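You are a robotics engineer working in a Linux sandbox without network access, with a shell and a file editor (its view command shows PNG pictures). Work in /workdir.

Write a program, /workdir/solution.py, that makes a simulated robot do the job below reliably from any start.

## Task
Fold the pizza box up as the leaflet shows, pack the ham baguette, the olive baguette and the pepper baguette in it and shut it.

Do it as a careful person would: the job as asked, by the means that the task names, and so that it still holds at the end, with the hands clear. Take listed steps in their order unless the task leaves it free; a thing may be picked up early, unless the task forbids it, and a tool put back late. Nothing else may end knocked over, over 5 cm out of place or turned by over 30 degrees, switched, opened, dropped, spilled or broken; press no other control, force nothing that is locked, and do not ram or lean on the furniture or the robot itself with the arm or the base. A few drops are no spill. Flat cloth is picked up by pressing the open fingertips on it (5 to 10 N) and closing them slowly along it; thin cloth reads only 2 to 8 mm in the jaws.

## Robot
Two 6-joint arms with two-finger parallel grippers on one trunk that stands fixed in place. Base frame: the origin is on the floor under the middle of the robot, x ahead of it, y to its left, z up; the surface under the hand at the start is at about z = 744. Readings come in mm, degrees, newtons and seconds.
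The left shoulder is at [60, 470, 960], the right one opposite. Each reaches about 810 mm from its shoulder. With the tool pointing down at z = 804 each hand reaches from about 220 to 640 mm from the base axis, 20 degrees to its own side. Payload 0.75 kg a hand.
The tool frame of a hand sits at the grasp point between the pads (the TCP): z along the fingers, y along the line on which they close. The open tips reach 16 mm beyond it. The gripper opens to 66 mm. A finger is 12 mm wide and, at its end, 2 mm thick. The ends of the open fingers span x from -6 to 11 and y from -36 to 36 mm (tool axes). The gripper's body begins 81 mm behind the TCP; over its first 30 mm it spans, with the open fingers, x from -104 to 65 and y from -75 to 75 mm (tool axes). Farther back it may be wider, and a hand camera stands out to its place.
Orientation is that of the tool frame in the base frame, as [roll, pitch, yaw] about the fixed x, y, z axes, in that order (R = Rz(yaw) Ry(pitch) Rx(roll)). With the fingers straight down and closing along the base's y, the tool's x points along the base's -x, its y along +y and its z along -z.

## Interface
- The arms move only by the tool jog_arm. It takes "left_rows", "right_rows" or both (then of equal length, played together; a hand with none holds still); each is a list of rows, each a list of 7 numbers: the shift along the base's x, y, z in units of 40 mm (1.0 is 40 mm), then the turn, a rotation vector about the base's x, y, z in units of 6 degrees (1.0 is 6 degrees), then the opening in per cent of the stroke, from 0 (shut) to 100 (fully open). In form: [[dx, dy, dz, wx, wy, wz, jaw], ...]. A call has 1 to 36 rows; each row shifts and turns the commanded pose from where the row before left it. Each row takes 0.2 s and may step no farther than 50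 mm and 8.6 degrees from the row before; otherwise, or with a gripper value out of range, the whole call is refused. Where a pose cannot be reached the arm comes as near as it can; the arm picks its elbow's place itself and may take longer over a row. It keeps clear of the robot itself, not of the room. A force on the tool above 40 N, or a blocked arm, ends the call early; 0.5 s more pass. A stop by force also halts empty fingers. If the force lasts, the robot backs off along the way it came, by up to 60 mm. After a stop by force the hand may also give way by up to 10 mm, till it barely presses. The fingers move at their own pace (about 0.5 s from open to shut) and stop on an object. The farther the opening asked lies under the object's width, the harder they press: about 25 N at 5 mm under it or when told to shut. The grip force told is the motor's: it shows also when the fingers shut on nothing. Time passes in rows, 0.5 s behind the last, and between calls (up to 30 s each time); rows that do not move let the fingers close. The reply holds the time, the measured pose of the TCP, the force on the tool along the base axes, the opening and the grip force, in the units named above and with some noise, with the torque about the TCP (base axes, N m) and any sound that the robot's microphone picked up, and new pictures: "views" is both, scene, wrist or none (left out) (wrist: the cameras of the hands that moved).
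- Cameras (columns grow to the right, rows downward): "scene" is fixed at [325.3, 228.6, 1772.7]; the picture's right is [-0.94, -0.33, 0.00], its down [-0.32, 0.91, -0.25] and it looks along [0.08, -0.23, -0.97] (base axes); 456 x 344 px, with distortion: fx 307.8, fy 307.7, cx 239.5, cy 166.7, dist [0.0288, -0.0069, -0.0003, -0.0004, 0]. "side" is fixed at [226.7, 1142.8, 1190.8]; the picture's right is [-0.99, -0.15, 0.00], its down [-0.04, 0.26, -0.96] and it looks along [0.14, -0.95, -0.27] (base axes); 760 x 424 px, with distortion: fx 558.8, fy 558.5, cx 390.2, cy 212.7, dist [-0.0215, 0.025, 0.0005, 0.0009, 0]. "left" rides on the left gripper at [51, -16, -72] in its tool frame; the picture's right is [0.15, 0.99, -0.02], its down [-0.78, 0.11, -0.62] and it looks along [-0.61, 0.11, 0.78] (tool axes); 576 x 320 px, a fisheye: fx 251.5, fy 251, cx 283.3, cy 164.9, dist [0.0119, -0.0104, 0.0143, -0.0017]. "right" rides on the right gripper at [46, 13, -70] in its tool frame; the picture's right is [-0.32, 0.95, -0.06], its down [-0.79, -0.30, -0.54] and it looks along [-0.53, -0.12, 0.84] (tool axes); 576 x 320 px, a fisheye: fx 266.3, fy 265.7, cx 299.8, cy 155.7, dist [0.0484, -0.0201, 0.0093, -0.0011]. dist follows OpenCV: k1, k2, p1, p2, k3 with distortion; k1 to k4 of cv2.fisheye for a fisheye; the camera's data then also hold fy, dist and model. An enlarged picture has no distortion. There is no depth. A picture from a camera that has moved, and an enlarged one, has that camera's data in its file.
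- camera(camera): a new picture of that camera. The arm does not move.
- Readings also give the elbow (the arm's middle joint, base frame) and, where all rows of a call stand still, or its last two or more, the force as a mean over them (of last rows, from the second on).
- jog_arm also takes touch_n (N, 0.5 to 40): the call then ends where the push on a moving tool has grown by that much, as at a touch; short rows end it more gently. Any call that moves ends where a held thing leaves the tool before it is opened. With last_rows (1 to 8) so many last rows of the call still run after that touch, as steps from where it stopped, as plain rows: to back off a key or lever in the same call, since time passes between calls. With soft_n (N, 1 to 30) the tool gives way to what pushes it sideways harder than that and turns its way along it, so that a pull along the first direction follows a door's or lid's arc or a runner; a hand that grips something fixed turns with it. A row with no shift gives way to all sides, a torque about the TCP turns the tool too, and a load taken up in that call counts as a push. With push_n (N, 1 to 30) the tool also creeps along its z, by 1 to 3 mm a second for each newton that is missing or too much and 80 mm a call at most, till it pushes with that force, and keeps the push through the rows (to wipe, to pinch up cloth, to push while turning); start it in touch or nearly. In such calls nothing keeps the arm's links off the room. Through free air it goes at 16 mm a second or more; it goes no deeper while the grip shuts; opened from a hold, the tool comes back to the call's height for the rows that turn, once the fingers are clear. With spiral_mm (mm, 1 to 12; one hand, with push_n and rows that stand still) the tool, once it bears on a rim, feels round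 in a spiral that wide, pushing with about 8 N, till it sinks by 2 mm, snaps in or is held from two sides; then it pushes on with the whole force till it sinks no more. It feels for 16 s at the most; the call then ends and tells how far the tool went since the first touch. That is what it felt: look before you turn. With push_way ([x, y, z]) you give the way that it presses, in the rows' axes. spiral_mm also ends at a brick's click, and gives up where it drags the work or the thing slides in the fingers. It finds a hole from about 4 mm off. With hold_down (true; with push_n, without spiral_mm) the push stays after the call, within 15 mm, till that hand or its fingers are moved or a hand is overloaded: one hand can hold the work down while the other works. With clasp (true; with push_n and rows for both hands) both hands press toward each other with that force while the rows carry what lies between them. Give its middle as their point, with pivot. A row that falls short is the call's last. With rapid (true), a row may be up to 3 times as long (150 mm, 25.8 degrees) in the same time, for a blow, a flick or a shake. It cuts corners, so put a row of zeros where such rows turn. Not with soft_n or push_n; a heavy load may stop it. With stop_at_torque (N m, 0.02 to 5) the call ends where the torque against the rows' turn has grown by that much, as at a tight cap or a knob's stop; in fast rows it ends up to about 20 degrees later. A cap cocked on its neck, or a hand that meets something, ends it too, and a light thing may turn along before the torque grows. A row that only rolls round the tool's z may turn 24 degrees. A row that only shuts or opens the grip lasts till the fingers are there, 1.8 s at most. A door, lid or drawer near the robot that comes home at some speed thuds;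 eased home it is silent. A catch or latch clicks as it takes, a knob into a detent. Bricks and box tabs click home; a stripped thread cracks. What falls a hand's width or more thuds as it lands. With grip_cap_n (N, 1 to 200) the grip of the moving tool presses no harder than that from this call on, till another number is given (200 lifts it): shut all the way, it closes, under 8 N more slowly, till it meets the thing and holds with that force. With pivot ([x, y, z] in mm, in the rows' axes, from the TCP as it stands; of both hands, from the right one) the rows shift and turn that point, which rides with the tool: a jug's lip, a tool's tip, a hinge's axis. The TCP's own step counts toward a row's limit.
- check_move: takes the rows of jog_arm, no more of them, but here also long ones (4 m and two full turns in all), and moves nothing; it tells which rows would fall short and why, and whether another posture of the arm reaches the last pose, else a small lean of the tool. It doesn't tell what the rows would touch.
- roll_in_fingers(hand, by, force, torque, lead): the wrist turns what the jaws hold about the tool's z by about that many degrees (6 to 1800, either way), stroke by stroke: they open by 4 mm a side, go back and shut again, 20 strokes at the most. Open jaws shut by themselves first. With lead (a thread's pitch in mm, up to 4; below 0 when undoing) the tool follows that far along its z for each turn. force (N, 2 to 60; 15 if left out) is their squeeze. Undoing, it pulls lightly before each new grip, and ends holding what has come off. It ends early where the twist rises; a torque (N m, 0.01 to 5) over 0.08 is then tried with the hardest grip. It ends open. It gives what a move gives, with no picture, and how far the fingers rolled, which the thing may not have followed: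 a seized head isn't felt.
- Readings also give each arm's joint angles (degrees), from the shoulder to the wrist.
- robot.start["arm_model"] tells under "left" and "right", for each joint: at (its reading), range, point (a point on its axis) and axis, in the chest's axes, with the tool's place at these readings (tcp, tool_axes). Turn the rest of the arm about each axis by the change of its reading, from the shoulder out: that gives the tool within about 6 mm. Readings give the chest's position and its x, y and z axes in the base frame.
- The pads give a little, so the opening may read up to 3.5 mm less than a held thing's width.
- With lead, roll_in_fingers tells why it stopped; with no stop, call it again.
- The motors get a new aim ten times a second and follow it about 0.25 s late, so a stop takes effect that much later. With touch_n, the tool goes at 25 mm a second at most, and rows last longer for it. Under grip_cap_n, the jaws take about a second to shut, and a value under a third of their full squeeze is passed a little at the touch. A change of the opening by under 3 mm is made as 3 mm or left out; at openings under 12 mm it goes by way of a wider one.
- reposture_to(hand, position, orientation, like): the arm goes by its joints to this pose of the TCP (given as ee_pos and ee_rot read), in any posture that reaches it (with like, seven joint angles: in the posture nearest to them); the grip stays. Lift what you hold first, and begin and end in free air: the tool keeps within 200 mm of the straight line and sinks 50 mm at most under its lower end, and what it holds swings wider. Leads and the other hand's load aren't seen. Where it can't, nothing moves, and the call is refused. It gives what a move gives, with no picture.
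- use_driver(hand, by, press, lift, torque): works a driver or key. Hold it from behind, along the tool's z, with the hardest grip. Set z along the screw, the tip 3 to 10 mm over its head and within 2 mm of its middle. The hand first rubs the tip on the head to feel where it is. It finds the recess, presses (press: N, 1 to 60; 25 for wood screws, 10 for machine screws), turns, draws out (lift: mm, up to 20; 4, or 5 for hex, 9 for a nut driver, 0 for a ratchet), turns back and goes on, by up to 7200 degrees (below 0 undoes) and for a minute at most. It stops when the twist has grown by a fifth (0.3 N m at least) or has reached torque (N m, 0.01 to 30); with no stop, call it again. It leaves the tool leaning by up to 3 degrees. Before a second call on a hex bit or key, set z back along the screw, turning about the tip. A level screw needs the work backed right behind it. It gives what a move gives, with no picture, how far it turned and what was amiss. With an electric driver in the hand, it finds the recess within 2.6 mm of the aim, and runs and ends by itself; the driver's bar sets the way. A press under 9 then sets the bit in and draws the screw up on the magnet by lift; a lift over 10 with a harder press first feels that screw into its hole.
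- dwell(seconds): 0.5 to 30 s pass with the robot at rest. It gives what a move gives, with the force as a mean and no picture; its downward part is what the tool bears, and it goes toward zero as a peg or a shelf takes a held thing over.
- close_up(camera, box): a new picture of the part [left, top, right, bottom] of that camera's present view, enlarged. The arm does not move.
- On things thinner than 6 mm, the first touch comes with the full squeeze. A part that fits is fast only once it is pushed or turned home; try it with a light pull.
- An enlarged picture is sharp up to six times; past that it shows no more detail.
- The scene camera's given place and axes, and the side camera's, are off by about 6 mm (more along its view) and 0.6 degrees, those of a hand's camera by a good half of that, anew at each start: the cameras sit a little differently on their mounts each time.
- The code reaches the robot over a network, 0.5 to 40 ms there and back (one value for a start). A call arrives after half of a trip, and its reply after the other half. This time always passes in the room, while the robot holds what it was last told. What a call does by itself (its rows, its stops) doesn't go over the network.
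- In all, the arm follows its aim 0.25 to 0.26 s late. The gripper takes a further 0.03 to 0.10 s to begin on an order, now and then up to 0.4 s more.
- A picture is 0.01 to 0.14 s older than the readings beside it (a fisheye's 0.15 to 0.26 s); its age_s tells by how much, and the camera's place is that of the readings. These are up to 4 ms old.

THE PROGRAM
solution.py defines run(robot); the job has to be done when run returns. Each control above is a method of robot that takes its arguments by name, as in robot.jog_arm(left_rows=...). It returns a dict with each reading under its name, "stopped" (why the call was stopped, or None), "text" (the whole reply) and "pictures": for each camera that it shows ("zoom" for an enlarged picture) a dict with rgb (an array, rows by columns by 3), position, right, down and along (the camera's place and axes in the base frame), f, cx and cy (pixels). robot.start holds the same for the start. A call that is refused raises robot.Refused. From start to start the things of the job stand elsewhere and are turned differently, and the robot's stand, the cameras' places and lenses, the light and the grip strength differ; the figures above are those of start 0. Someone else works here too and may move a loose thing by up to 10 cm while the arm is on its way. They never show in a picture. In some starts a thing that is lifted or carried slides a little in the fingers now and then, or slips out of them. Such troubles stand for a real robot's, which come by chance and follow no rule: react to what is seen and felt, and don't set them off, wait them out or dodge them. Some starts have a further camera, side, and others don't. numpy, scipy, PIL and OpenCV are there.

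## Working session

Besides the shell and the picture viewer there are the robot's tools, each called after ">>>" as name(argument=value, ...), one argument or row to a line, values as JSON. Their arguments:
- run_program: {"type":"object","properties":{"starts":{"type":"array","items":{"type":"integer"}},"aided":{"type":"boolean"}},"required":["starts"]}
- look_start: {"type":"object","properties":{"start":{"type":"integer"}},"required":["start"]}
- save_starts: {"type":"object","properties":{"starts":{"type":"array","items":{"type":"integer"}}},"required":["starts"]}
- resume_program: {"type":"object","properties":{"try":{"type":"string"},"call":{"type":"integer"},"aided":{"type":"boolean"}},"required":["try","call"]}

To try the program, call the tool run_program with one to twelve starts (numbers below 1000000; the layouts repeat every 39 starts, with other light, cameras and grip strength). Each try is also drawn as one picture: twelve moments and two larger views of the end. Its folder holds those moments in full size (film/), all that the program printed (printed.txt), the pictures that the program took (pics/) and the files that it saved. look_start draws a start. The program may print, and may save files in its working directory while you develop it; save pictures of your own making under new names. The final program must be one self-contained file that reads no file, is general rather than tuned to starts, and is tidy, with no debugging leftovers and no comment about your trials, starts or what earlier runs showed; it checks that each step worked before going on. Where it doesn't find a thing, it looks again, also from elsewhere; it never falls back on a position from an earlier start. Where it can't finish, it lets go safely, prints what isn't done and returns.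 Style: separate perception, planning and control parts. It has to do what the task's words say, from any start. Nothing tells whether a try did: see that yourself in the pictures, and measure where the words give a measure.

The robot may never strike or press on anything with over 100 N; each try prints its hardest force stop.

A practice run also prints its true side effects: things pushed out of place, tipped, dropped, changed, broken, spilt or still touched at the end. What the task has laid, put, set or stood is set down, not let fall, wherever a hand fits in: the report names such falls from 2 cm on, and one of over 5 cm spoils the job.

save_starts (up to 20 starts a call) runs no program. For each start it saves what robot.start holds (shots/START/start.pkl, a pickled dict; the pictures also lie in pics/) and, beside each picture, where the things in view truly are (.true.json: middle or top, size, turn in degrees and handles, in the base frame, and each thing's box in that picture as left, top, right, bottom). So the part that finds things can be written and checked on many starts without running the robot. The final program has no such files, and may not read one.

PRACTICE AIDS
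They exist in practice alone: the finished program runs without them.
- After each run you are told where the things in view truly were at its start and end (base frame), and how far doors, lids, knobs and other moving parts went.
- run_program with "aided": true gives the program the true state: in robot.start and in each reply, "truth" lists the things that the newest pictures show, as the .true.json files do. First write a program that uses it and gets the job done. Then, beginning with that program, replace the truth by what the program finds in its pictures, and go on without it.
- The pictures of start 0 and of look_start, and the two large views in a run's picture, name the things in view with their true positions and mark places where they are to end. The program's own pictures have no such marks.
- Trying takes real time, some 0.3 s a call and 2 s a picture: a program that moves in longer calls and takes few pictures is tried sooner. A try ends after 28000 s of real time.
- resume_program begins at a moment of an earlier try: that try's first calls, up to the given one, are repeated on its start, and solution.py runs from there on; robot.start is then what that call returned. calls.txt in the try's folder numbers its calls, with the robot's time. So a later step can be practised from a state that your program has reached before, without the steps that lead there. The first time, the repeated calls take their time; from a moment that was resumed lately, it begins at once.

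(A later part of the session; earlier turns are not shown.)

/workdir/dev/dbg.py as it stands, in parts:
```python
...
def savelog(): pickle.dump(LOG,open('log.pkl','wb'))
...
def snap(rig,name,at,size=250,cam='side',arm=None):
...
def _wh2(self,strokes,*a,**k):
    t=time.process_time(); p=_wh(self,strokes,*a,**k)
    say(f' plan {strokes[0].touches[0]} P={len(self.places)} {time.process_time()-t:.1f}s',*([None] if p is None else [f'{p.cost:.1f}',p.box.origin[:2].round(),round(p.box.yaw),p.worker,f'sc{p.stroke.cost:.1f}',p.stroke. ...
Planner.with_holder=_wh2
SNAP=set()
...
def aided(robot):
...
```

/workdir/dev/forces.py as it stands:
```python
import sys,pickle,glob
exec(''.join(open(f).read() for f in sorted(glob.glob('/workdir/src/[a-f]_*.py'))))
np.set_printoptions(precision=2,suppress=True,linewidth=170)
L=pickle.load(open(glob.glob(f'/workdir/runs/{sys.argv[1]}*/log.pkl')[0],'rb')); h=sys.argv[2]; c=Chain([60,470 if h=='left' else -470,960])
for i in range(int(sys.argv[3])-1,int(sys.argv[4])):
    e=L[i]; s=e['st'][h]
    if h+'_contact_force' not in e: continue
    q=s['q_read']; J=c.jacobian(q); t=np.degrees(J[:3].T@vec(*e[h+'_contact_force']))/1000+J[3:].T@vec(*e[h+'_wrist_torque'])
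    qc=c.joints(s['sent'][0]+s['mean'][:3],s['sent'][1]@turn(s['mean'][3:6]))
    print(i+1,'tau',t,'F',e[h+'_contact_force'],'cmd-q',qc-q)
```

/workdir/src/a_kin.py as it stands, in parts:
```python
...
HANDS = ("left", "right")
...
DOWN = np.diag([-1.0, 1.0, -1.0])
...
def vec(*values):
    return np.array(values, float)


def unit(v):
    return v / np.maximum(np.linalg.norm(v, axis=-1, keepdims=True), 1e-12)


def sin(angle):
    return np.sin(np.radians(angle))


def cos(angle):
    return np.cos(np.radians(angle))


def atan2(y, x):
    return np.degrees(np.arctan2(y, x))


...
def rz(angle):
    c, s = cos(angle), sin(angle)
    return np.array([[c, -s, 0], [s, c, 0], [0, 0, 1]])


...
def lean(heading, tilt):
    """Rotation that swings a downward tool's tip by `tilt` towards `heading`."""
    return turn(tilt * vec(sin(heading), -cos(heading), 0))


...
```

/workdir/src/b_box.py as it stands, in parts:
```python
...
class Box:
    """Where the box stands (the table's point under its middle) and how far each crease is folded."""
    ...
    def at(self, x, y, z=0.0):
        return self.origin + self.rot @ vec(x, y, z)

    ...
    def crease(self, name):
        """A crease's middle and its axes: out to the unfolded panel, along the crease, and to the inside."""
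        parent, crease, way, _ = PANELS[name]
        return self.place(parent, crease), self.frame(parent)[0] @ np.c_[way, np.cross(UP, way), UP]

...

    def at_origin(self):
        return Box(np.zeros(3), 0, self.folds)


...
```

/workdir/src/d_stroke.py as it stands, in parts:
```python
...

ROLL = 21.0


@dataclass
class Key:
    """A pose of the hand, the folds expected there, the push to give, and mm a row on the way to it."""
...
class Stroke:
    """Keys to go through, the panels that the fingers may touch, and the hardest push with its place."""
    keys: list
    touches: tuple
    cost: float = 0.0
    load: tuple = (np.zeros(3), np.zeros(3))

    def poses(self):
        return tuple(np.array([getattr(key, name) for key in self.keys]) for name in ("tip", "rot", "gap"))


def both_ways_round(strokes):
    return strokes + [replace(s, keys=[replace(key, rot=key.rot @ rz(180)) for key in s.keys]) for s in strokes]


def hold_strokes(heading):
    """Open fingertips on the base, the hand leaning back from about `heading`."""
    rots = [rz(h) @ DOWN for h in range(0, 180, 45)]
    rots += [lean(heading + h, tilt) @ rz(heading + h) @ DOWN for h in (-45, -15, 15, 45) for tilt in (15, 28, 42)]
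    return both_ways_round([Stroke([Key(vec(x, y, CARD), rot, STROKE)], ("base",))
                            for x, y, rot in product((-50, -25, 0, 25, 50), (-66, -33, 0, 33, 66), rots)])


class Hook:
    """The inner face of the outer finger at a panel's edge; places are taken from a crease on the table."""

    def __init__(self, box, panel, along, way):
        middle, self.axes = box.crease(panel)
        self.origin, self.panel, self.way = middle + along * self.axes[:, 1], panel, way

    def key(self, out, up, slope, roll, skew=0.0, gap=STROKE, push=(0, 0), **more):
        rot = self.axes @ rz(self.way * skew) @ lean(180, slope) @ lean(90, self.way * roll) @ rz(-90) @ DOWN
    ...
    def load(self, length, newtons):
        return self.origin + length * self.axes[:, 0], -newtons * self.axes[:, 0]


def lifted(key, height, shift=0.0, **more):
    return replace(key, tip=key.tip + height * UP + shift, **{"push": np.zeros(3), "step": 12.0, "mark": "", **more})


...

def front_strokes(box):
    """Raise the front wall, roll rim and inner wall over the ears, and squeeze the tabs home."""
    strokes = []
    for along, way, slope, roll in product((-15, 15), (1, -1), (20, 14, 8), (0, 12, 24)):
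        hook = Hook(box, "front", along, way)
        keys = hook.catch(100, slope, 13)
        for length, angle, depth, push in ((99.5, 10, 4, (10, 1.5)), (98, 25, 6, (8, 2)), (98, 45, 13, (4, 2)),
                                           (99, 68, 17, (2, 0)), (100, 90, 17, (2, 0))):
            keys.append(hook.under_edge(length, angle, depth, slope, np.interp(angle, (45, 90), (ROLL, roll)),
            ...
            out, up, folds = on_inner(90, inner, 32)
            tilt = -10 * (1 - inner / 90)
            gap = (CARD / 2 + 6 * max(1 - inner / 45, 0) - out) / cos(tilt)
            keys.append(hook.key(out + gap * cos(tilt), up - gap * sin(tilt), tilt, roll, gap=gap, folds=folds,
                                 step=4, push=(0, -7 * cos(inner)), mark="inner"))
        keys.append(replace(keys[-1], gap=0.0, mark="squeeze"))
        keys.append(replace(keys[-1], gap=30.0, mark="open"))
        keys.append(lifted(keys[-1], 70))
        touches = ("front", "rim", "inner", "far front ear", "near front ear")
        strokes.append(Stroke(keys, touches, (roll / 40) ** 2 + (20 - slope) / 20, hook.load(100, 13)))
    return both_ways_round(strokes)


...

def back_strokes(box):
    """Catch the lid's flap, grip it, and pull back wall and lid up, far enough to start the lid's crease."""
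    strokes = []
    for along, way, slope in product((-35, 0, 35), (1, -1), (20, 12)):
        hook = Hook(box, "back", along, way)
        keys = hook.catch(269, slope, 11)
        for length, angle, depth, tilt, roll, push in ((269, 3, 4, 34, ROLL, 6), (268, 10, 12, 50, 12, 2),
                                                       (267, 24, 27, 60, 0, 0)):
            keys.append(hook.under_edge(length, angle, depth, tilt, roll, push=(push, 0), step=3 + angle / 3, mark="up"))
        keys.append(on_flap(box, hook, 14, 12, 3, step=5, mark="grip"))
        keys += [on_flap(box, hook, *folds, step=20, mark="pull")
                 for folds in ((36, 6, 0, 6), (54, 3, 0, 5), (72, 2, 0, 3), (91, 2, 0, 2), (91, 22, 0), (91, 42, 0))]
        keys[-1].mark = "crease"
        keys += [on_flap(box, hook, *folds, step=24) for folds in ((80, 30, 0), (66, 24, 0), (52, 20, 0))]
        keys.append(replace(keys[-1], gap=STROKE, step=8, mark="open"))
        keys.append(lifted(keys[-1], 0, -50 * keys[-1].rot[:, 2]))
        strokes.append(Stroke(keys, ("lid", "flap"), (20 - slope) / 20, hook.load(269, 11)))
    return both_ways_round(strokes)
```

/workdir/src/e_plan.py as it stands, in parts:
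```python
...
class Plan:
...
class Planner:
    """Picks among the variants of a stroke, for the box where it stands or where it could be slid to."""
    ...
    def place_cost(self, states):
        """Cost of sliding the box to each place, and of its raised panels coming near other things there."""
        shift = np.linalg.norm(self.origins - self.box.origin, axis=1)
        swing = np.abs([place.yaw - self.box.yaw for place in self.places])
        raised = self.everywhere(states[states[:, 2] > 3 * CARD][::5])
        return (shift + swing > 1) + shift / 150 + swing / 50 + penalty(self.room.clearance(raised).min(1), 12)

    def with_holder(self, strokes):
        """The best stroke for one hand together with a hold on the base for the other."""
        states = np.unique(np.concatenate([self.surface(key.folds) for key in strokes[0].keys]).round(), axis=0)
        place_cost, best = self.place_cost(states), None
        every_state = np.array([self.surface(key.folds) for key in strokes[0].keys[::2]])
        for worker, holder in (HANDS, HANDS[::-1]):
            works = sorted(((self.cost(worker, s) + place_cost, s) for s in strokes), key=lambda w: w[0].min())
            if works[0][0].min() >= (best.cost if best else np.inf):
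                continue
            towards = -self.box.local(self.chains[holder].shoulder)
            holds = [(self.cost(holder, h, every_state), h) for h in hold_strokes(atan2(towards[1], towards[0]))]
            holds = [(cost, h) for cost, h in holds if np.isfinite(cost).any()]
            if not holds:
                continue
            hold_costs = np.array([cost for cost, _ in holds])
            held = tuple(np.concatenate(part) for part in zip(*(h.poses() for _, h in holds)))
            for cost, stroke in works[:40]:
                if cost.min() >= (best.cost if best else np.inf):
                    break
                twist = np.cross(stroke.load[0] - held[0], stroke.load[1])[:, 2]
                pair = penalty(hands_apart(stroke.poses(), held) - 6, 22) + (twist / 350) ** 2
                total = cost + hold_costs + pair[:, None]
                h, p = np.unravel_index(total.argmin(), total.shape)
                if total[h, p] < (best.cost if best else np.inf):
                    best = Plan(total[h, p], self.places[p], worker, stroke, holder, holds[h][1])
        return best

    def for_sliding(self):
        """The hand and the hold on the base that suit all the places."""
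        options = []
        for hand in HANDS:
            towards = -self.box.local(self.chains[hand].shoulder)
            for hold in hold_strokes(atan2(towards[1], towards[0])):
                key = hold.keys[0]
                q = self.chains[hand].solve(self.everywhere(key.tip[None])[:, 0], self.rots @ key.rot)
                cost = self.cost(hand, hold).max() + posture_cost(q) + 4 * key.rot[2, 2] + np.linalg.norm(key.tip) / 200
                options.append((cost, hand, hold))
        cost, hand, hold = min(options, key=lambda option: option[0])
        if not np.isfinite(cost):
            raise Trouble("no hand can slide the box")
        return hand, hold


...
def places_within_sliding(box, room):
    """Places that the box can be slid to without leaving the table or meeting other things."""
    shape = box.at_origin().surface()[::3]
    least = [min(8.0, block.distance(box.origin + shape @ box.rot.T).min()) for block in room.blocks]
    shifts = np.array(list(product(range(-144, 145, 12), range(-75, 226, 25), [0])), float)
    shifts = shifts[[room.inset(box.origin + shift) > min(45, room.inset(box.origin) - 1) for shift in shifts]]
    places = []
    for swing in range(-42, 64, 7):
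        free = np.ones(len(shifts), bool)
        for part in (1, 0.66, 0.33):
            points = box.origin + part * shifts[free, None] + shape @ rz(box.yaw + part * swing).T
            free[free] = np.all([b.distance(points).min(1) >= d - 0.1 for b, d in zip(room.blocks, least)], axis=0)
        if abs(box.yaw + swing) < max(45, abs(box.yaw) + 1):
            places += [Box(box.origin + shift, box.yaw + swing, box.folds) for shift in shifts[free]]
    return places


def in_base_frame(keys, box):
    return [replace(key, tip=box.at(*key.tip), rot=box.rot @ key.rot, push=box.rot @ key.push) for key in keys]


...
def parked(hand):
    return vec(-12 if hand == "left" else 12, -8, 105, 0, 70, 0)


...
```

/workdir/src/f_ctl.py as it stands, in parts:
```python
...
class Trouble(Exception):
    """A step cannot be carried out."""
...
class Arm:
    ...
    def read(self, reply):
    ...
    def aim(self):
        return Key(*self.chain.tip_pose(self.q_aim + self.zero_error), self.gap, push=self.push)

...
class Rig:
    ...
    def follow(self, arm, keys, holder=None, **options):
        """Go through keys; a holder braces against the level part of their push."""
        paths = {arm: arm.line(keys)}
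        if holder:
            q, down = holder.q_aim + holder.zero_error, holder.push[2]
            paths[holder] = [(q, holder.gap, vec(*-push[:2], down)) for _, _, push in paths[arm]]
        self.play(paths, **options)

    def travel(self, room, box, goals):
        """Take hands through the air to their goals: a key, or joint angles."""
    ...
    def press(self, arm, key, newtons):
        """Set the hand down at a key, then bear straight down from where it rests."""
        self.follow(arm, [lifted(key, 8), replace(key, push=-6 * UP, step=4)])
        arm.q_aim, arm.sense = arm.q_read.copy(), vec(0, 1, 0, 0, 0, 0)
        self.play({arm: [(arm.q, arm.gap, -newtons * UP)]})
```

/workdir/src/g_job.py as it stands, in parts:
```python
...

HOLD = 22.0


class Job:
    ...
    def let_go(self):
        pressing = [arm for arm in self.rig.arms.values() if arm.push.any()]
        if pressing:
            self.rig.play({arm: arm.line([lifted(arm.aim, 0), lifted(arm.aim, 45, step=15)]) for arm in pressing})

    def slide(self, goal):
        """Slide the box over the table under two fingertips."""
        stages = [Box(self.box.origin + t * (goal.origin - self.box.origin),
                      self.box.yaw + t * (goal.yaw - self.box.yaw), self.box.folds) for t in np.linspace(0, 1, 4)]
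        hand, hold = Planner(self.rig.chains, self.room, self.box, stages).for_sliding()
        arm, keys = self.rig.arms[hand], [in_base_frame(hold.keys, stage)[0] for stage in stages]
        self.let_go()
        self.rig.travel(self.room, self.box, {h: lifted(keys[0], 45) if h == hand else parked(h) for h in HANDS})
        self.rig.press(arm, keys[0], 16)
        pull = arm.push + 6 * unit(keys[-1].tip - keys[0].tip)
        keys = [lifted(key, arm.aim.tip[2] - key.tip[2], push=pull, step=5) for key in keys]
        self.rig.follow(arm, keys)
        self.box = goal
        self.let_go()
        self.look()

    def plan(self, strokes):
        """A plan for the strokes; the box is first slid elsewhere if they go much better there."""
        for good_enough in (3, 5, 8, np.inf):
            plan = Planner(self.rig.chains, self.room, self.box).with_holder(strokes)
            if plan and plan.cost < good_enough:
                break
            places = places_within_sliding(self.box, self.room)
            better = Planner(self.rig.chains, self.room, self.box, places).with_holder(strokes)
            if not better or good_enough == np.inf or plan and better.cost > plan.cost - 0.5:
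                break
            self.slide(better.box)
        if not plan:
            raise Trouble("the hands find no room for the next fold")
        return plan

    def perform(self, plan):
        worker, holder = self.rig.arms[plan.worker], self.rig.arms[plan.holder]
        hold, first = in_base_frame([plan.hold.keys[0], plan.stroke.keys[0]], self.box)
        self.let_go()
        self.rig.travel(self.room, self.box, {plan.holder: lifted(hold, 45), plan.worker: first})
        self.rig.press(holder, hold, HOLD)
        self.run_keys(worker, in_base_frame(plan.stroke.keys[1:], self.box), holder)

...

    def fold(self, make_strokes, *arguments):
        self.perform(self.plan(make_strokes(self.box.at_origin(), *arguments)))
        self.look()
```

```bash
cd /workdir && python3 - <<'E'
s=open('src/d_stroke.py').read()
s=s.replace('''class Hook:''','''def wall_grips(box):
    """Jaws astride a standing wall, ready to shut on it."""
    strokes = []
    for wall, along, roll, tilt in product(box.standing(), (-55, 0, 55), (-40, -20, 0, 20, 40), (-10, 0)):
        middle, axes = box.crease(wall)
        angle = box.folds[wall]
        rot = axes @ lean(180, 90 - angle + tilt) @ lean(90, roll) @ rz(-90) @ DOWN
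        key = Key(middle + axes @ vec(30 * cos(angle) - 3.5 * (wall == "front"), along, 30 * sin(angle)), rot, 36.0)
        strokes.append(Stroke([key], FRONT if wall == "front" else (wall,), -tilt / 20))
    return both_ways_round(strokes)


class Hook:''')
s=s.replace('''        touches = ("front", "rim", "inner", "far front ear", "near front ear")
''','').replace("Stroke(keys, touches, (roll","Stroke(keys, FRONT, (roll").replace("ROLL = 21.0\n",'ROLL = 21.0\nFRONT = ("front", "rim", "inner", "far front ear", "near front ear")\n')
open('src/d_stroke.py','w').write(s)
s=open('src/b_box.py').read()
s=s.replace('''    def at_origin''','''    def standing(self):
        return [wall for wall in ("far", "near", "front") if self.folds[wall] > 65]

    def at_origin''')
open('src/b_box.py','w').write(s)
s=open('src/e_plan.py').read()
s=s.replace("(twist / 350)","(twist / 650)")
s=s.replace('''            for hold in hold_strokes(atan2(towards[1], towards[0])):
                key''','''            for hold in wall_grips(self.box.at_origin()) or hold_strokes(atan2(towards[1], towards[0])):
                key''').replace("The hand and the hold on the base that suit all the places.","The hand and the hold, on a wall if one stands, that suit all the places.")
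s=s.replace("    for swing in range(-42, 64, 7):","    for swing in range(-63, 64, 9) if box.standing() else [0]:")
open('src/e_plan.py','w').write(s)
s=open('src/g_job.py').read()
i=s.index("    def slide"); j=s.index("    def perform")
s=s[:i]+'''    def slide(self, goal):
        """Slide the box over the table, by a wall or, while it is flat, under two fingertips."""
        stages = [Box(self.box.origin + t * (goal.origin - self.box.origin),
                      self.box.yaw + t * (goal.yaw - self.box.yaw), self.box.folds) for t in np.linspace(0, 1, 4)]
        hand, hold = Planner(self.rig.chains, self.room, self.box, stages).for_sliding()
        arm, keys = self.rig.arms[hand], [in_base_frame(hold.keys, stage)[0] for stage in stages]
        self.let_go()
        self.rig.travel(self.room, self.box, {h: lifted(keys[0], 45) if h == hand else parked(h) for h in HANDS})
        if self.box.standing():
            self.rig.follow(arm, [keys[0], *(replace(key, gap=0.0, step=10) for key in keys), keys[-1],
                                  lifted(keys[-1], 45)])
        else:
            self.rig.press(arm, keys[0], 16)
            pull = arm.push + 7 * unit(keys[-1].tip - keys[0].tip)
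            self.rig.follow(arm, [lifted(key, arm.aim.tip[2] - key.tip[2], push=pull, step=6) for key in keys])
            self.let_go()
        self.box = goal
        self.look()

    def plan(self, choices):
        """The best plan among several sets of strokes; the box is first slid elsewhere if that helps much."""
        def best(places):
            plans = [Planner(self.rig.chains, self.room, self.box, places).with_holder(s) for s in choices]
            return min(plans, key=lambda plan: plan.cost)

        for good_enough in (3, 5, 8, np.inf):
            here = best(None)
            if here.cost <= good_enough:
                break
            elsewhere = best(places_within_sliding(self.box, self.room))
            if not elsewhere.cost < here.cost - 0.5:
                break
            self.slide(elsewhere.box)
        if not np.isfinite(here.cost):
            raise Trouble("the hands find no room for the next fold")
        return here

'''+s[j:]
s=s.replace('''    def fold(self, make_strokes, *arguments):
        self.perform(self.plan(make_strokes(self.box.at_origin(), *arguments)))
        self.look()
''','''    def fold(self, make_strokes, panels, enough):
        """Fold each of the panels till it rests at `enough` or more."""
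        for _ in range(len(panels) + TRIES):
            left = [panel for panel in panels if self.box.folds[panel] < enough]
            if not left:
                return
            self.perform(self.plan([make_strokes(self.box.at_origin(), panel) for panel in left]))
            self.look()
        if any(self.box.folds[panel] < enough for panel in panels):
            raise Trouble(f"the {left[0]} panel does not stay folded")
''').replace("HOLD = 22.0\n","HOLD = 22.0\nTRIES = 0\n")
open('src/g_job.py','w').write(s)
s=open('src/e_plan.py').read()
s=s.replace('''    cost: float
    box: Box
    worker: str
    stroke: Stroke
    holder: str
    hold: Stroke
''','''    cost: float = np.inf
    box: Box = None
    worker: str = None
    stroke: Stroke = None
    holder: str = None
    hold: Stroke = None
''').replace("(best.cost if best else np.inf)","best.cost").replace("self.place_cost(states), None","self.place_cost(states), Plan()")
open('src/e_plan.py','w').write(s)
s=open('src/d_stroke.py').read()
s=s.replace("def front_strokes(box):","def front_strokes(box, _):").replace("def back_strokes(box):","def back_strokes(box, _):")
open('src/d_stroke.py','w').write(s)
s=open('dev/dbg.py').read()
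s=s.replace("[None] if p is None","[None] if p.box is None")
open('dev/dbg.py','w').write(s)
E
cat > dev/e9.py <<'E'
def run(robot):
    try:
        job=aided(robot); SNAP.update(('squeeze',))
        job.fold(side_strokes,('near','far'),65)
        job.fold(ear_strokes,('near front ear','far front ear'),55)
        try: job.fold(front_strokes,('inner',),80)
        finally: snap(job.rig,'front',job.box.at(0,60,30),330)
        job.fold(ear_strokes,('near back ear','far back ear'),55)
    finally: savelog()
E
./mk dev/e9.py && T=40 ./dry
```

```text
dry ok 75 calls 191 s
 plan near P=1 0.6s 0.7 [404. -52.] 3 left sc0.5 [-115.    1.] hold [50.  0.] [-0.   0.7]
 plan far P=1 0.0s None
 plan far P=1 0.0s None
 plan far P=266 3.5s 3.1 [368.  -2.] 21 left sc0.0 [116.  71.] hold [-50.  66.] [0. 0.]
 plan far P=1 0.5s 1.3 [368.  -2.] 21 left sc0.0 [116.  71.] hold [-50.  66.] [0. 0.]
 plan near front ear P=1 0.4s 0.6 [368.  -2.] 21 left sc0.4 [-131.  126.] hold [ 25. -33.] [0.1 0.7]
 plan far front ear P=1 1.1s 0.1 [368.  -2.] 21 left sc0.1 [119. 126.] hold [-25.  33.] [0.2 0.1]
 plan near front ear P=1 0.4s 0.6 [368.  -2.] 21 left sc0.4 [-131.  126.] hold [ 25. -33.] [0.1 0.7]
 plan front P=1 0.4s 0.9 [368.  -2.] 21 left sc0.6 [-14. 172.] hold [  0. -66.] [0.1 0.5]
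 plan near back ear P=1 0.7s 0.3 [368.  -2.] 21 right sc0.1 [-119. -124.] hold [ 0. 33.] [-0.  -0.3]
 plan far back ear P=1 0.3s 0.3 [368.  -2.] 21 right sc0.1 [ 122. -124.] hold [ 0. 33.] [-0.  -0.3]
 plan far back ear P=1 0.3s 0.3 [368.  -2.] 21 right sc0.1 [ 122. -124.] hold [ 0. 33.] [-0.  -0.3]
```

>>> run_program(
  starts=[12],
  aided=true,
)

```text
start 12: the program crashed; ended at 66 s after 24 calls; force stops 0; side effects: order box is still touched; picture: runs/027_start12/film.png
truly, at the start (base frame, mm): pizza box middle [404.0, -52.0, 733.0], turned -177.0 degrees; ham baguette middle [377.0, 336.0, 745.0], turned 61.0 degrees; pizza box inside top [404.0, -53.0, 734.0], turned -177.0 degrees; olive baguette middle [536.0, 302.0, 745.0], turned -81.0 degrees; pepper baguette middle [449.0, 300.0, 745.0], turned -126.0 degrees; pizza box right side middle [289.0, -58.0, 733.0], turned to 0.0 degrees (shut 90.0, open 0.0); pizza box right front ear middle [281.0, 64.0, 733.0], turned to -0.0 degrees (shut 90.0, open 0.0); pizza box right back ear middle [296.0, -178.0, 733.0], turned to 0.0 degrees (shut 90.0, open 0.0); baking tray middle [466.0, 314.0, 737.0], turned 85.0 degrees; pizza box front wall middle [397.0, 69.0, 733.0], turned to -0.0 degrees (shut 90.0, open 0.0); pizza box back wall middle [411.0, -172.0, 733.0], turned to -0.0 degrees (shut 90.0, open 0.0); pizza box wall top middle [395.0, 96.0, 733.0], turned to -0.0 degrees (shut 90.0, open 0.0); pizza box inner wall middle [394.0, 123.0, 733.0], turned to 0.0 degrees (shut 90.0, open 0.0); pizza box left side middle [519.0, -45.0, 733.0], turned to 0.0 degrees (shut 90.0, open 0.0); pizza box right lid wing middle [313.0, -297.0, 733.0], turned to 0.0 degrees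 (shut 90.0, open 0.0); pizza box left front ear middle [512.0, 78.0, 733.0], turned to -0.0 degrees (shut 90.0, open 0.0)
truly, at the end (base frame, mm): pizza box middle [407.0, -47.0, 733.0], turned -177.0 degrees; ham baguette middle [377.0, 336.0, 745.0], turned 61.0 degrees; pizza box inside top [408.0, -49.0, 734.0], turned -177.0 degrees; olive baguette middle [536.0, 302.0, 745.0], turned -81.0 degrees; pepper baguette middle [449.0, 300.0, 745.0], turned -126.0 degrees; pizza box left side middle [523.0, -41.0, 733.0], turned to 0.0 degrees (shut 90.0, open 0.0); pizza box right side middle [292.0, -53.0, 733.0], turned to 0.0 degrees (shut 90.0, open 0.0); pizza box back wall middle [414.0, -168.0, 733.0], turned to 0.0 degrees (shut 90.0, open 0.0); pizza box left back ear middle [529.0, -161.0, 733.0], turned to 0.1 degrees (shut 90.0, open 0.0); pizza box front wall middle [401.0, 74.0, 733.0], turned to 0.1 degrees (shut 90.0, open 0.0); pizza box right back ear middle [298.0, -173.0, 733.0], turned to 0.0 degrees (shut 90.0, open 0.0); pizza box left front ear middle [517.0, 81.0, 733.0], turned to 0.0 degrees (shut 90.0, open 0.0); pizza box right front ear middle [286.0, 69.0, 733.0], turned to 0.0 degrees (shut 90.0, open 0.0); pizza box wall top middle [400.0, 101.0, 733.0], turned to -0.0 degrees (shut 90.0, open 0.0); pizza box inner wall middle [399.0, 128.0, 733.0], turned to -0.0 degrees (shut 90.0, open 0.0); pizza box lid middle [419.0, -283.0, 733.0], turned to -0.0 degrees (shut 90.0, open 0.0)
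truly, parts that move: pizza box right side turns from 90 (shut) to 0 (open) degrees: 0 at the start, 0 to 0 on the way, 0 at the end; pizza box right front ear turns from 90 (shut) to 0 (open) degrees: -0 at the start, -0 to -0 on the way, 0 at the end; pizza box right back ear turns from 90 (shut) to 0 (open) degrees: 0 at the start, 0 to 0 on the way, 0 at the end; pizza box front wall turns from 90 (shut) to 0 (open) degrees: -0 at the start, -0 to 0.1 on the way, 0.1 at the end; pizza box back wall turns from 90 (shut) to 0 (open) degrees: -0 at the start, -0 to 0.1 on the way, 0 at the end; pizza box wall top turns from 90 (shut) to 0 (open) degrees: -0 at the start, -0 to -0 on the way, -0 at the end; pizza box inner wall turns from 90 (shut) to 0 (open) degrees: 0 at the start, 0 to 0 on the way, -0 at the end; pizza box left side turns from 90 (shut) to 0 (open) degrees: 0 at the start, 0 to 0 on the way, 0 at the end
Traceback (most recent call last):
  File "solution.py", line 1098, in run
    job.fold(side_strokes,('near','far'),65)
    ~~~~~~~~^^^^^^^^^^^^^^^^^^^^^^^^^^^^^^^^
  File "solution.py", line 1002, in fold
    raise Trouble(f"the {left[0]} panel does not stay folded")
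<run_path>.Trouble: the near panel does not stay folded
```

```bash
cd /workdir && ./last 2 600
```

```text
runs/027_start12
 plan near P=1 0.6s 0.7 [404. -52.] 3 left sc0.5 [-115. 1.] hold [50. 0.] [-0. 0.7]
 plan far P=1 0.0s None
7 touch t14 box 405,-50,3 | err [-0.4 1.5 -4.8] w 66 0.0
8 touch t16 box 404,-50,3 | err [-4.1 2.1 -0.8] w 66 0.0
9 rolled t19 box 404,-50,3 | err [-1. 1.2 -0.2] w 66 0.8
10 caught t21 box 404,-50,3 | err [-2.5 1.6 0.1] w 66 0.2
11 crease t26 box 406,-50,3 | err [ 3.9 5.8 -4.6] w 26.4 0.2
13 end t34 box 406,-50,3 | err [0.4 0.6 1.9] w 26.4 0.0
 plan near P=1 0.7s 0.5 [406. -50.] 3 left sc0.2 [-116. 1.] hold [50. 0.] [-0. 0.7]
 plan far P=1 0.0s None
18 touch t46 box 408,-47,3 | err [ 0.6 -1.1 -2. ] w 66 0.0
19 touch t48 box 408,-47,3 | err [-6.1 -1.9 -0.7] w 66 0.3
20 rolled t51 box 408,-47,3 | err [-0.9 -1.1 -2.6] w 66 0.4
21 caught t52 box 408,-47,3 | err [-2.7 -0.8 -2.9] w 66 0.2
22 crease t58 box 407,-47,3 | err [ 4.8 3.9 -4.5] w 25.7 0.1
24 end t66 box 407,-47,3 | err [ 1.7 -0. 2.3] w 25.7 0.0
    job.fold(side_strokes,('near','far'),65)
    ~~~~~~~~^^^^^^^^^^^^^^^^^^^^^^^^^^^^^^^^
  File "solution.py", line 1002, in fold
    raise Trouble(f"the {left[0]} panel does not stay folded")
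<run_path>.Trouble: the near panel does not stay folded
```

```bash
cd /workdir && ./py dev/forces.py 027 left 4 11 | tr -s ' '; ./py dev/forces.py 027 right 4 8 | tr -s ' '; python3 - <<'E'
import pickle,numpy as np
np.set_printoptions(precision=1,suppress=True,linewidth=170)
L=pickle.load(open(f'/workdir/runs/027_start12/log.pkl','rb'))
for e in L[3:11]:
    s=e['st']['left']; print(s['q'],s['pose'][0],s['pose'][0]-s['aim'][0],s['push'],'R',e['st']['right']['pose'][0],[t['now'] for t in e['truth'] if t['name']=='pizza box right side'])
E
cat > dev/e11.py <<'E'
def run(robot):
    try:
        job=aided(robot); rig=job.rig
        snap(rig,'a',job.box.at(-125,0,15),130); snap(rig,'b',job.box.at(-100,0,60),500); snap(rig,'c',None,cam='left'); snap(rig,'c',None,cam='right')
    finally: savelog()
E
RES=027:9 ./mk dev/e11.py
```

```text
4 tau [ 0.38 0.96 2.61 -0.04 2.07 -0.1 ] F [-3.9, 10.5, 1.3] cmd-q [-0.05 -0.83 -0.02 0.03 -0.37 0.16]
5 tau [ 0.29 1.04 2.85 -0.06 2.29 -0.04] F [-4.3, 11.3, 1.5] cmd-q [-0.12 -0.47 -0.61 -0.03 0.04 0.15]
6 tau [ 0.45 1.34 2.97 -0.03 2.24 -0.04] F [-4.0, 11.3, 0.9] cmd-q [-0.12 -0.47 -0.61 -0.03 0.04 0.15]
7 tau [ 0.43 1.12 3.55 0.01 3.07 -0. ] F [-4.9, 13.3, 3.8] cmd-q [-0.08 -0.37 -0.66 -0.14 -0.16 -0.29]
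8 tau [-7.22 -0.77 1.87 -2.35 2.37 0.28] F [-15.2, 4.5, 5.9] cmd-q [ 2.83 -0.03 -1.76 1.68 -0.01 -0.95]
9 tau [-6.92 1.37 -1.88 -1.06 -1.44 -0.01] F [-7.0, -14.6, -5.9] cmd-q [ 2.59 -2.73 -0.54 0.88 -0.38 -0.64]
10 tau [-7.67 -0.57 6.19 -1.29 4.03 -0.08] F [-22.8, 17.9, 10.2] cmd-q [ 2.69 -0.17 -1.38 0.7 -0.34 0.37]
11 tau [-0.68 0.2 3.44 0.01 2.33 0.02] F [-7.7, 11.4, 4.3] cmd-q [ 0.2 -0.15 -1.25 -0.51 0.4 0.38]
4 tau [ 2.02 -0.19 3.12 -0.71 2.49 -0.11] F [-11.3, -7.0, 4.2] cmd-q [ 0.12 -0.1 -0.86 1.06 -0.39 -0.17]
5 tau [ 1.48 -3.65 1.62 -0.28 2.66 -0.06] F [-11.9, -8.6, 11.8] cmd-q [ 0.12 0.4 -0.83 -0.51 -0.57 0.68]
6 tau [ -1.17 -11. -5.56 1.65 0.51 -0.05] F [0.2, -2.1, 19.5] cmd-q [ 0.01 2. 0.64 -0.58 -0.3 -0.06]
7 tau [ -0.72 -11.01 -6.14 1.73 0.34 -0.12] F [1.7, 0.2, 18.7] cmd-q [ 0.01 2. 0.64 -0.58 -0.3 -0.06]
8 tau [ -5.81 -14.62 -10.84 2.59 -1.88 -0.16] F [15.4, 1.0, 20.9] cmd-q [ 1.76 2.66 1.06 -1.45 0.47 0.53]
[-69.7  57.   48.8   8.5  73.9   2.7] [288.6 -58.6 778.1] [-0.2 -1.   0.8] [0. 0. 0.] R [452.8 -49.5 780.3] [0.0]
[-69.7  57.   48.8   8.5  73.9   2.7] [288.6 -58.6 778.1] [-0.2 -1.   0.8] [0. 0. 0.] R [451.5 -47.8 734.9] [0.0]
[-69.7  57.   48.8   8.5  73.9   2.7] [288.6 -58.6 778.1] [-0.2 -1.   0.8] [0. 0. 0.] R [451.7 -47.7 734.5] [0.0]
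[-69.6  61.1  50.    8.9  68.8   2. ] [288.4 -56.1 730.9] [-0.4  1.5 -4.8] [ 0.  0. -5.] R [451.7 -47.7 734.5] [0.0]
[-69.   61.4  49.5   8.3  69.1   3.8] [292.3 -55.1 730.1] [-4.1  2.1 -0.8] [18.   1.1 -3. ] R [451.5 -47.7 734.5] [0.0]
[-68.1  47.1  81.6  10.2  30.    0.5] [292.2 -55.8 732.8] [-1.   1.2 -0.2] [18.   1.1 -2. ] R [451.3 -47.6 734.5] [0.0]
[-66.2  47.8  79.9  -0.6  30.2  21.9] [292.8 -62.1 733.1] [-2.5  1.6  0.1] [18.   1.1 -2. ] R [451.3 -47.7 734.4] [0.0]
[-60.4  49.   73.3  -3.2  35.9  29.4] [349.7 -54.9 751.2] [ 3.9  5.8 -4.6] [ 4.   0.2 -4. ] R [451.3 -47.6 734.6] [0.0]
```

>>> resume_program(
  try="027_start12",
  call=9,
  aided=true,
)

```text
start 12: the program ran to its end; ended at 19 s after 4 calls; force stops 0; side effects: order box is still touched; picture: runs/028_start12/film.png
truly, at the start (base frame, mm): pizza box middle [404.0, -52.0, 733.0], turned -177.0 degrees; ham baguette middle [377.0, 336.0, 745.0], turned 61.0 degrees; pizza box inside top [404.0, -53.0, 734.0], turned -177.0 degrees; olive baguette middle [536.0, 302.0, 745.0], turned -81.0 degrees; pepper baguette middle [449.0, 300.0, 745.0], turned -126.0 degrees; pizza box right side middle [289.0, -58.0, 733.0], turned to 0.0 degrees (shut 90.0, open 0.0); pizza box right front ear middle [281.0, 64.0, 733.0], turned to -0.0 degrees (shut 90.0, open 0.0); pizza box right back ear middle [296.0, -178.0, 733.0], turned to 0.0 degrees (shut 90.0, open 0.0); baking tray middle [466.0, 314.0, 737.0], turned 85.0 degrees; pizza box front wall middle [397.0, 69.0, 733.0], turned to -0.0 degrees (shut 90.0, open 0.0); pizza box back wall middle [411.0, -172.0, 733.0], turned to -0.0 degrees (shut 90.0, open 0.0); pizza box wall top middle [395.0, 96.0, 733.0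], turned to -0.0 degrees (shut 90.0, open 0.0); pizza box inner wall middle [394.0, 123.0, 733.0], turned to 0.0 degrees (shut 90.0, open 0.0); pizza box left side middle [519.0, -45.0, 733.0], turned to 0.0 degrees (shut 90.0, open 0.0); pizza box right lid wing middle [313.0, -297.0, 733.0], turned to 0.0 degrees (shut 90.0, open 0.0); pizza box left front ear middle [512.0, 78.0, 733.0], turned to -0.0 degrees (shut 90.0, open 0.0)
truly, at the end (base frame, mm): pizza box middle [404.0, -50.0, 733.0], turned -177.0 degrees; ham baguette middle [377.0, 336.0, 745.0], turned 61.0 degrees; pizza box inside top [404.0, -52.0, 734.0], turned -177.0 degrees; olive baguette middle [536.0, 302.0, 745.0], turned -81.0 degrees; pepper baguette middle [449.0, 300.0, 745.0], turned -126.0 degrees; pizza box right side middle [289.0, -57.0, 733.0], turned to 0.0 degrees (shut 90.0, open 0.0); pizza box left side middle [520.0, -43.0, 733.0], turned to 0.0 degrees (shut 90.0, open 0.0); pizza box right front ear middle [282.0, 65.0, 733.0], turned to 0.0 degrees (shut 90.0, open 0.0); pizza box back wall middle [411.0, -171.0, 733.0], turned to 0.0 degrees (shut 90.0, open 0.0); pizza box right back ear middle [296.0, -177.0, 733.0], turned to 0.0 degrees (shut 90.0, open 0.0); pizza box left back ear middle [527.0, -163.0, 733.0], turned to 0.0 degrees (shut 90.0, open 0.0); pizza box front wall middle [397.0, 70.0, 733.0], turned to 0.0 degrees (shut 90.0, open 0.0); pizza box left front ear middle [512.0, 79.0, 733.0], turned to 0.0 degrees (shut 90.0, open 0.0); pizza box wall top middle [395.0, 98.0, 733.0], turned to -0.0 degrees (shut 90.0, open 0.0); pizza box inner wall middle [394.0, 125.0, 733.0], turned to -0.0 degrees (shut 90.0, open 0.0); pizza box lid middle [418.0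, -286.0, 733.0], turned to -0.0 degrees (shut 90.0, open 0.0)
truly, parts that move: pizza box right side turns from 90 (shut) to 0 (open) degrees: 0 at the start, 0 to 0 on the way, 0 at the end; pizza box right front ear turns from 90 (shut) to 0 (open) degrees: -0 at the start, -0 to -0 on the way, 0 at the end; pizza box right back ear turns from 90 (shut) to 0 (open) degrees: 0 at the start, 0 to 0 on the way, 0 at the end; pizza box front wall turns from 90 (shut) to 0 (open) degrees: -0 at the start, -0 to -0 on the way, 0 at the end; pizza box back wall turns from 90 (shut) to 0 (open) degrees: -0 at the start, -0 to -0 on the way, 0 at the end; pizza box wall top turns from 90 (shut) to 0 (open) degrees: -0 at the start, -0 to -0 on the way, -0 at the end; pizza box inner wall turns from 90 (shut) to 0 (open) degrees: 0 at the start, 0 to 0 on the way, -0 at the end; pizza box left side turns from 90 (shut) to 0 (open) degrees: 0 at the start, 0 to 0 on the way, 0 at the end
```

```bash
cd /workdir && ./last 2 700
```

```text
runs/028_start12
10 a box 404,-50,3 
11 b box 404,-50,3 
12 c box 404,-50,3 
13 c box 404,-50,3 
```

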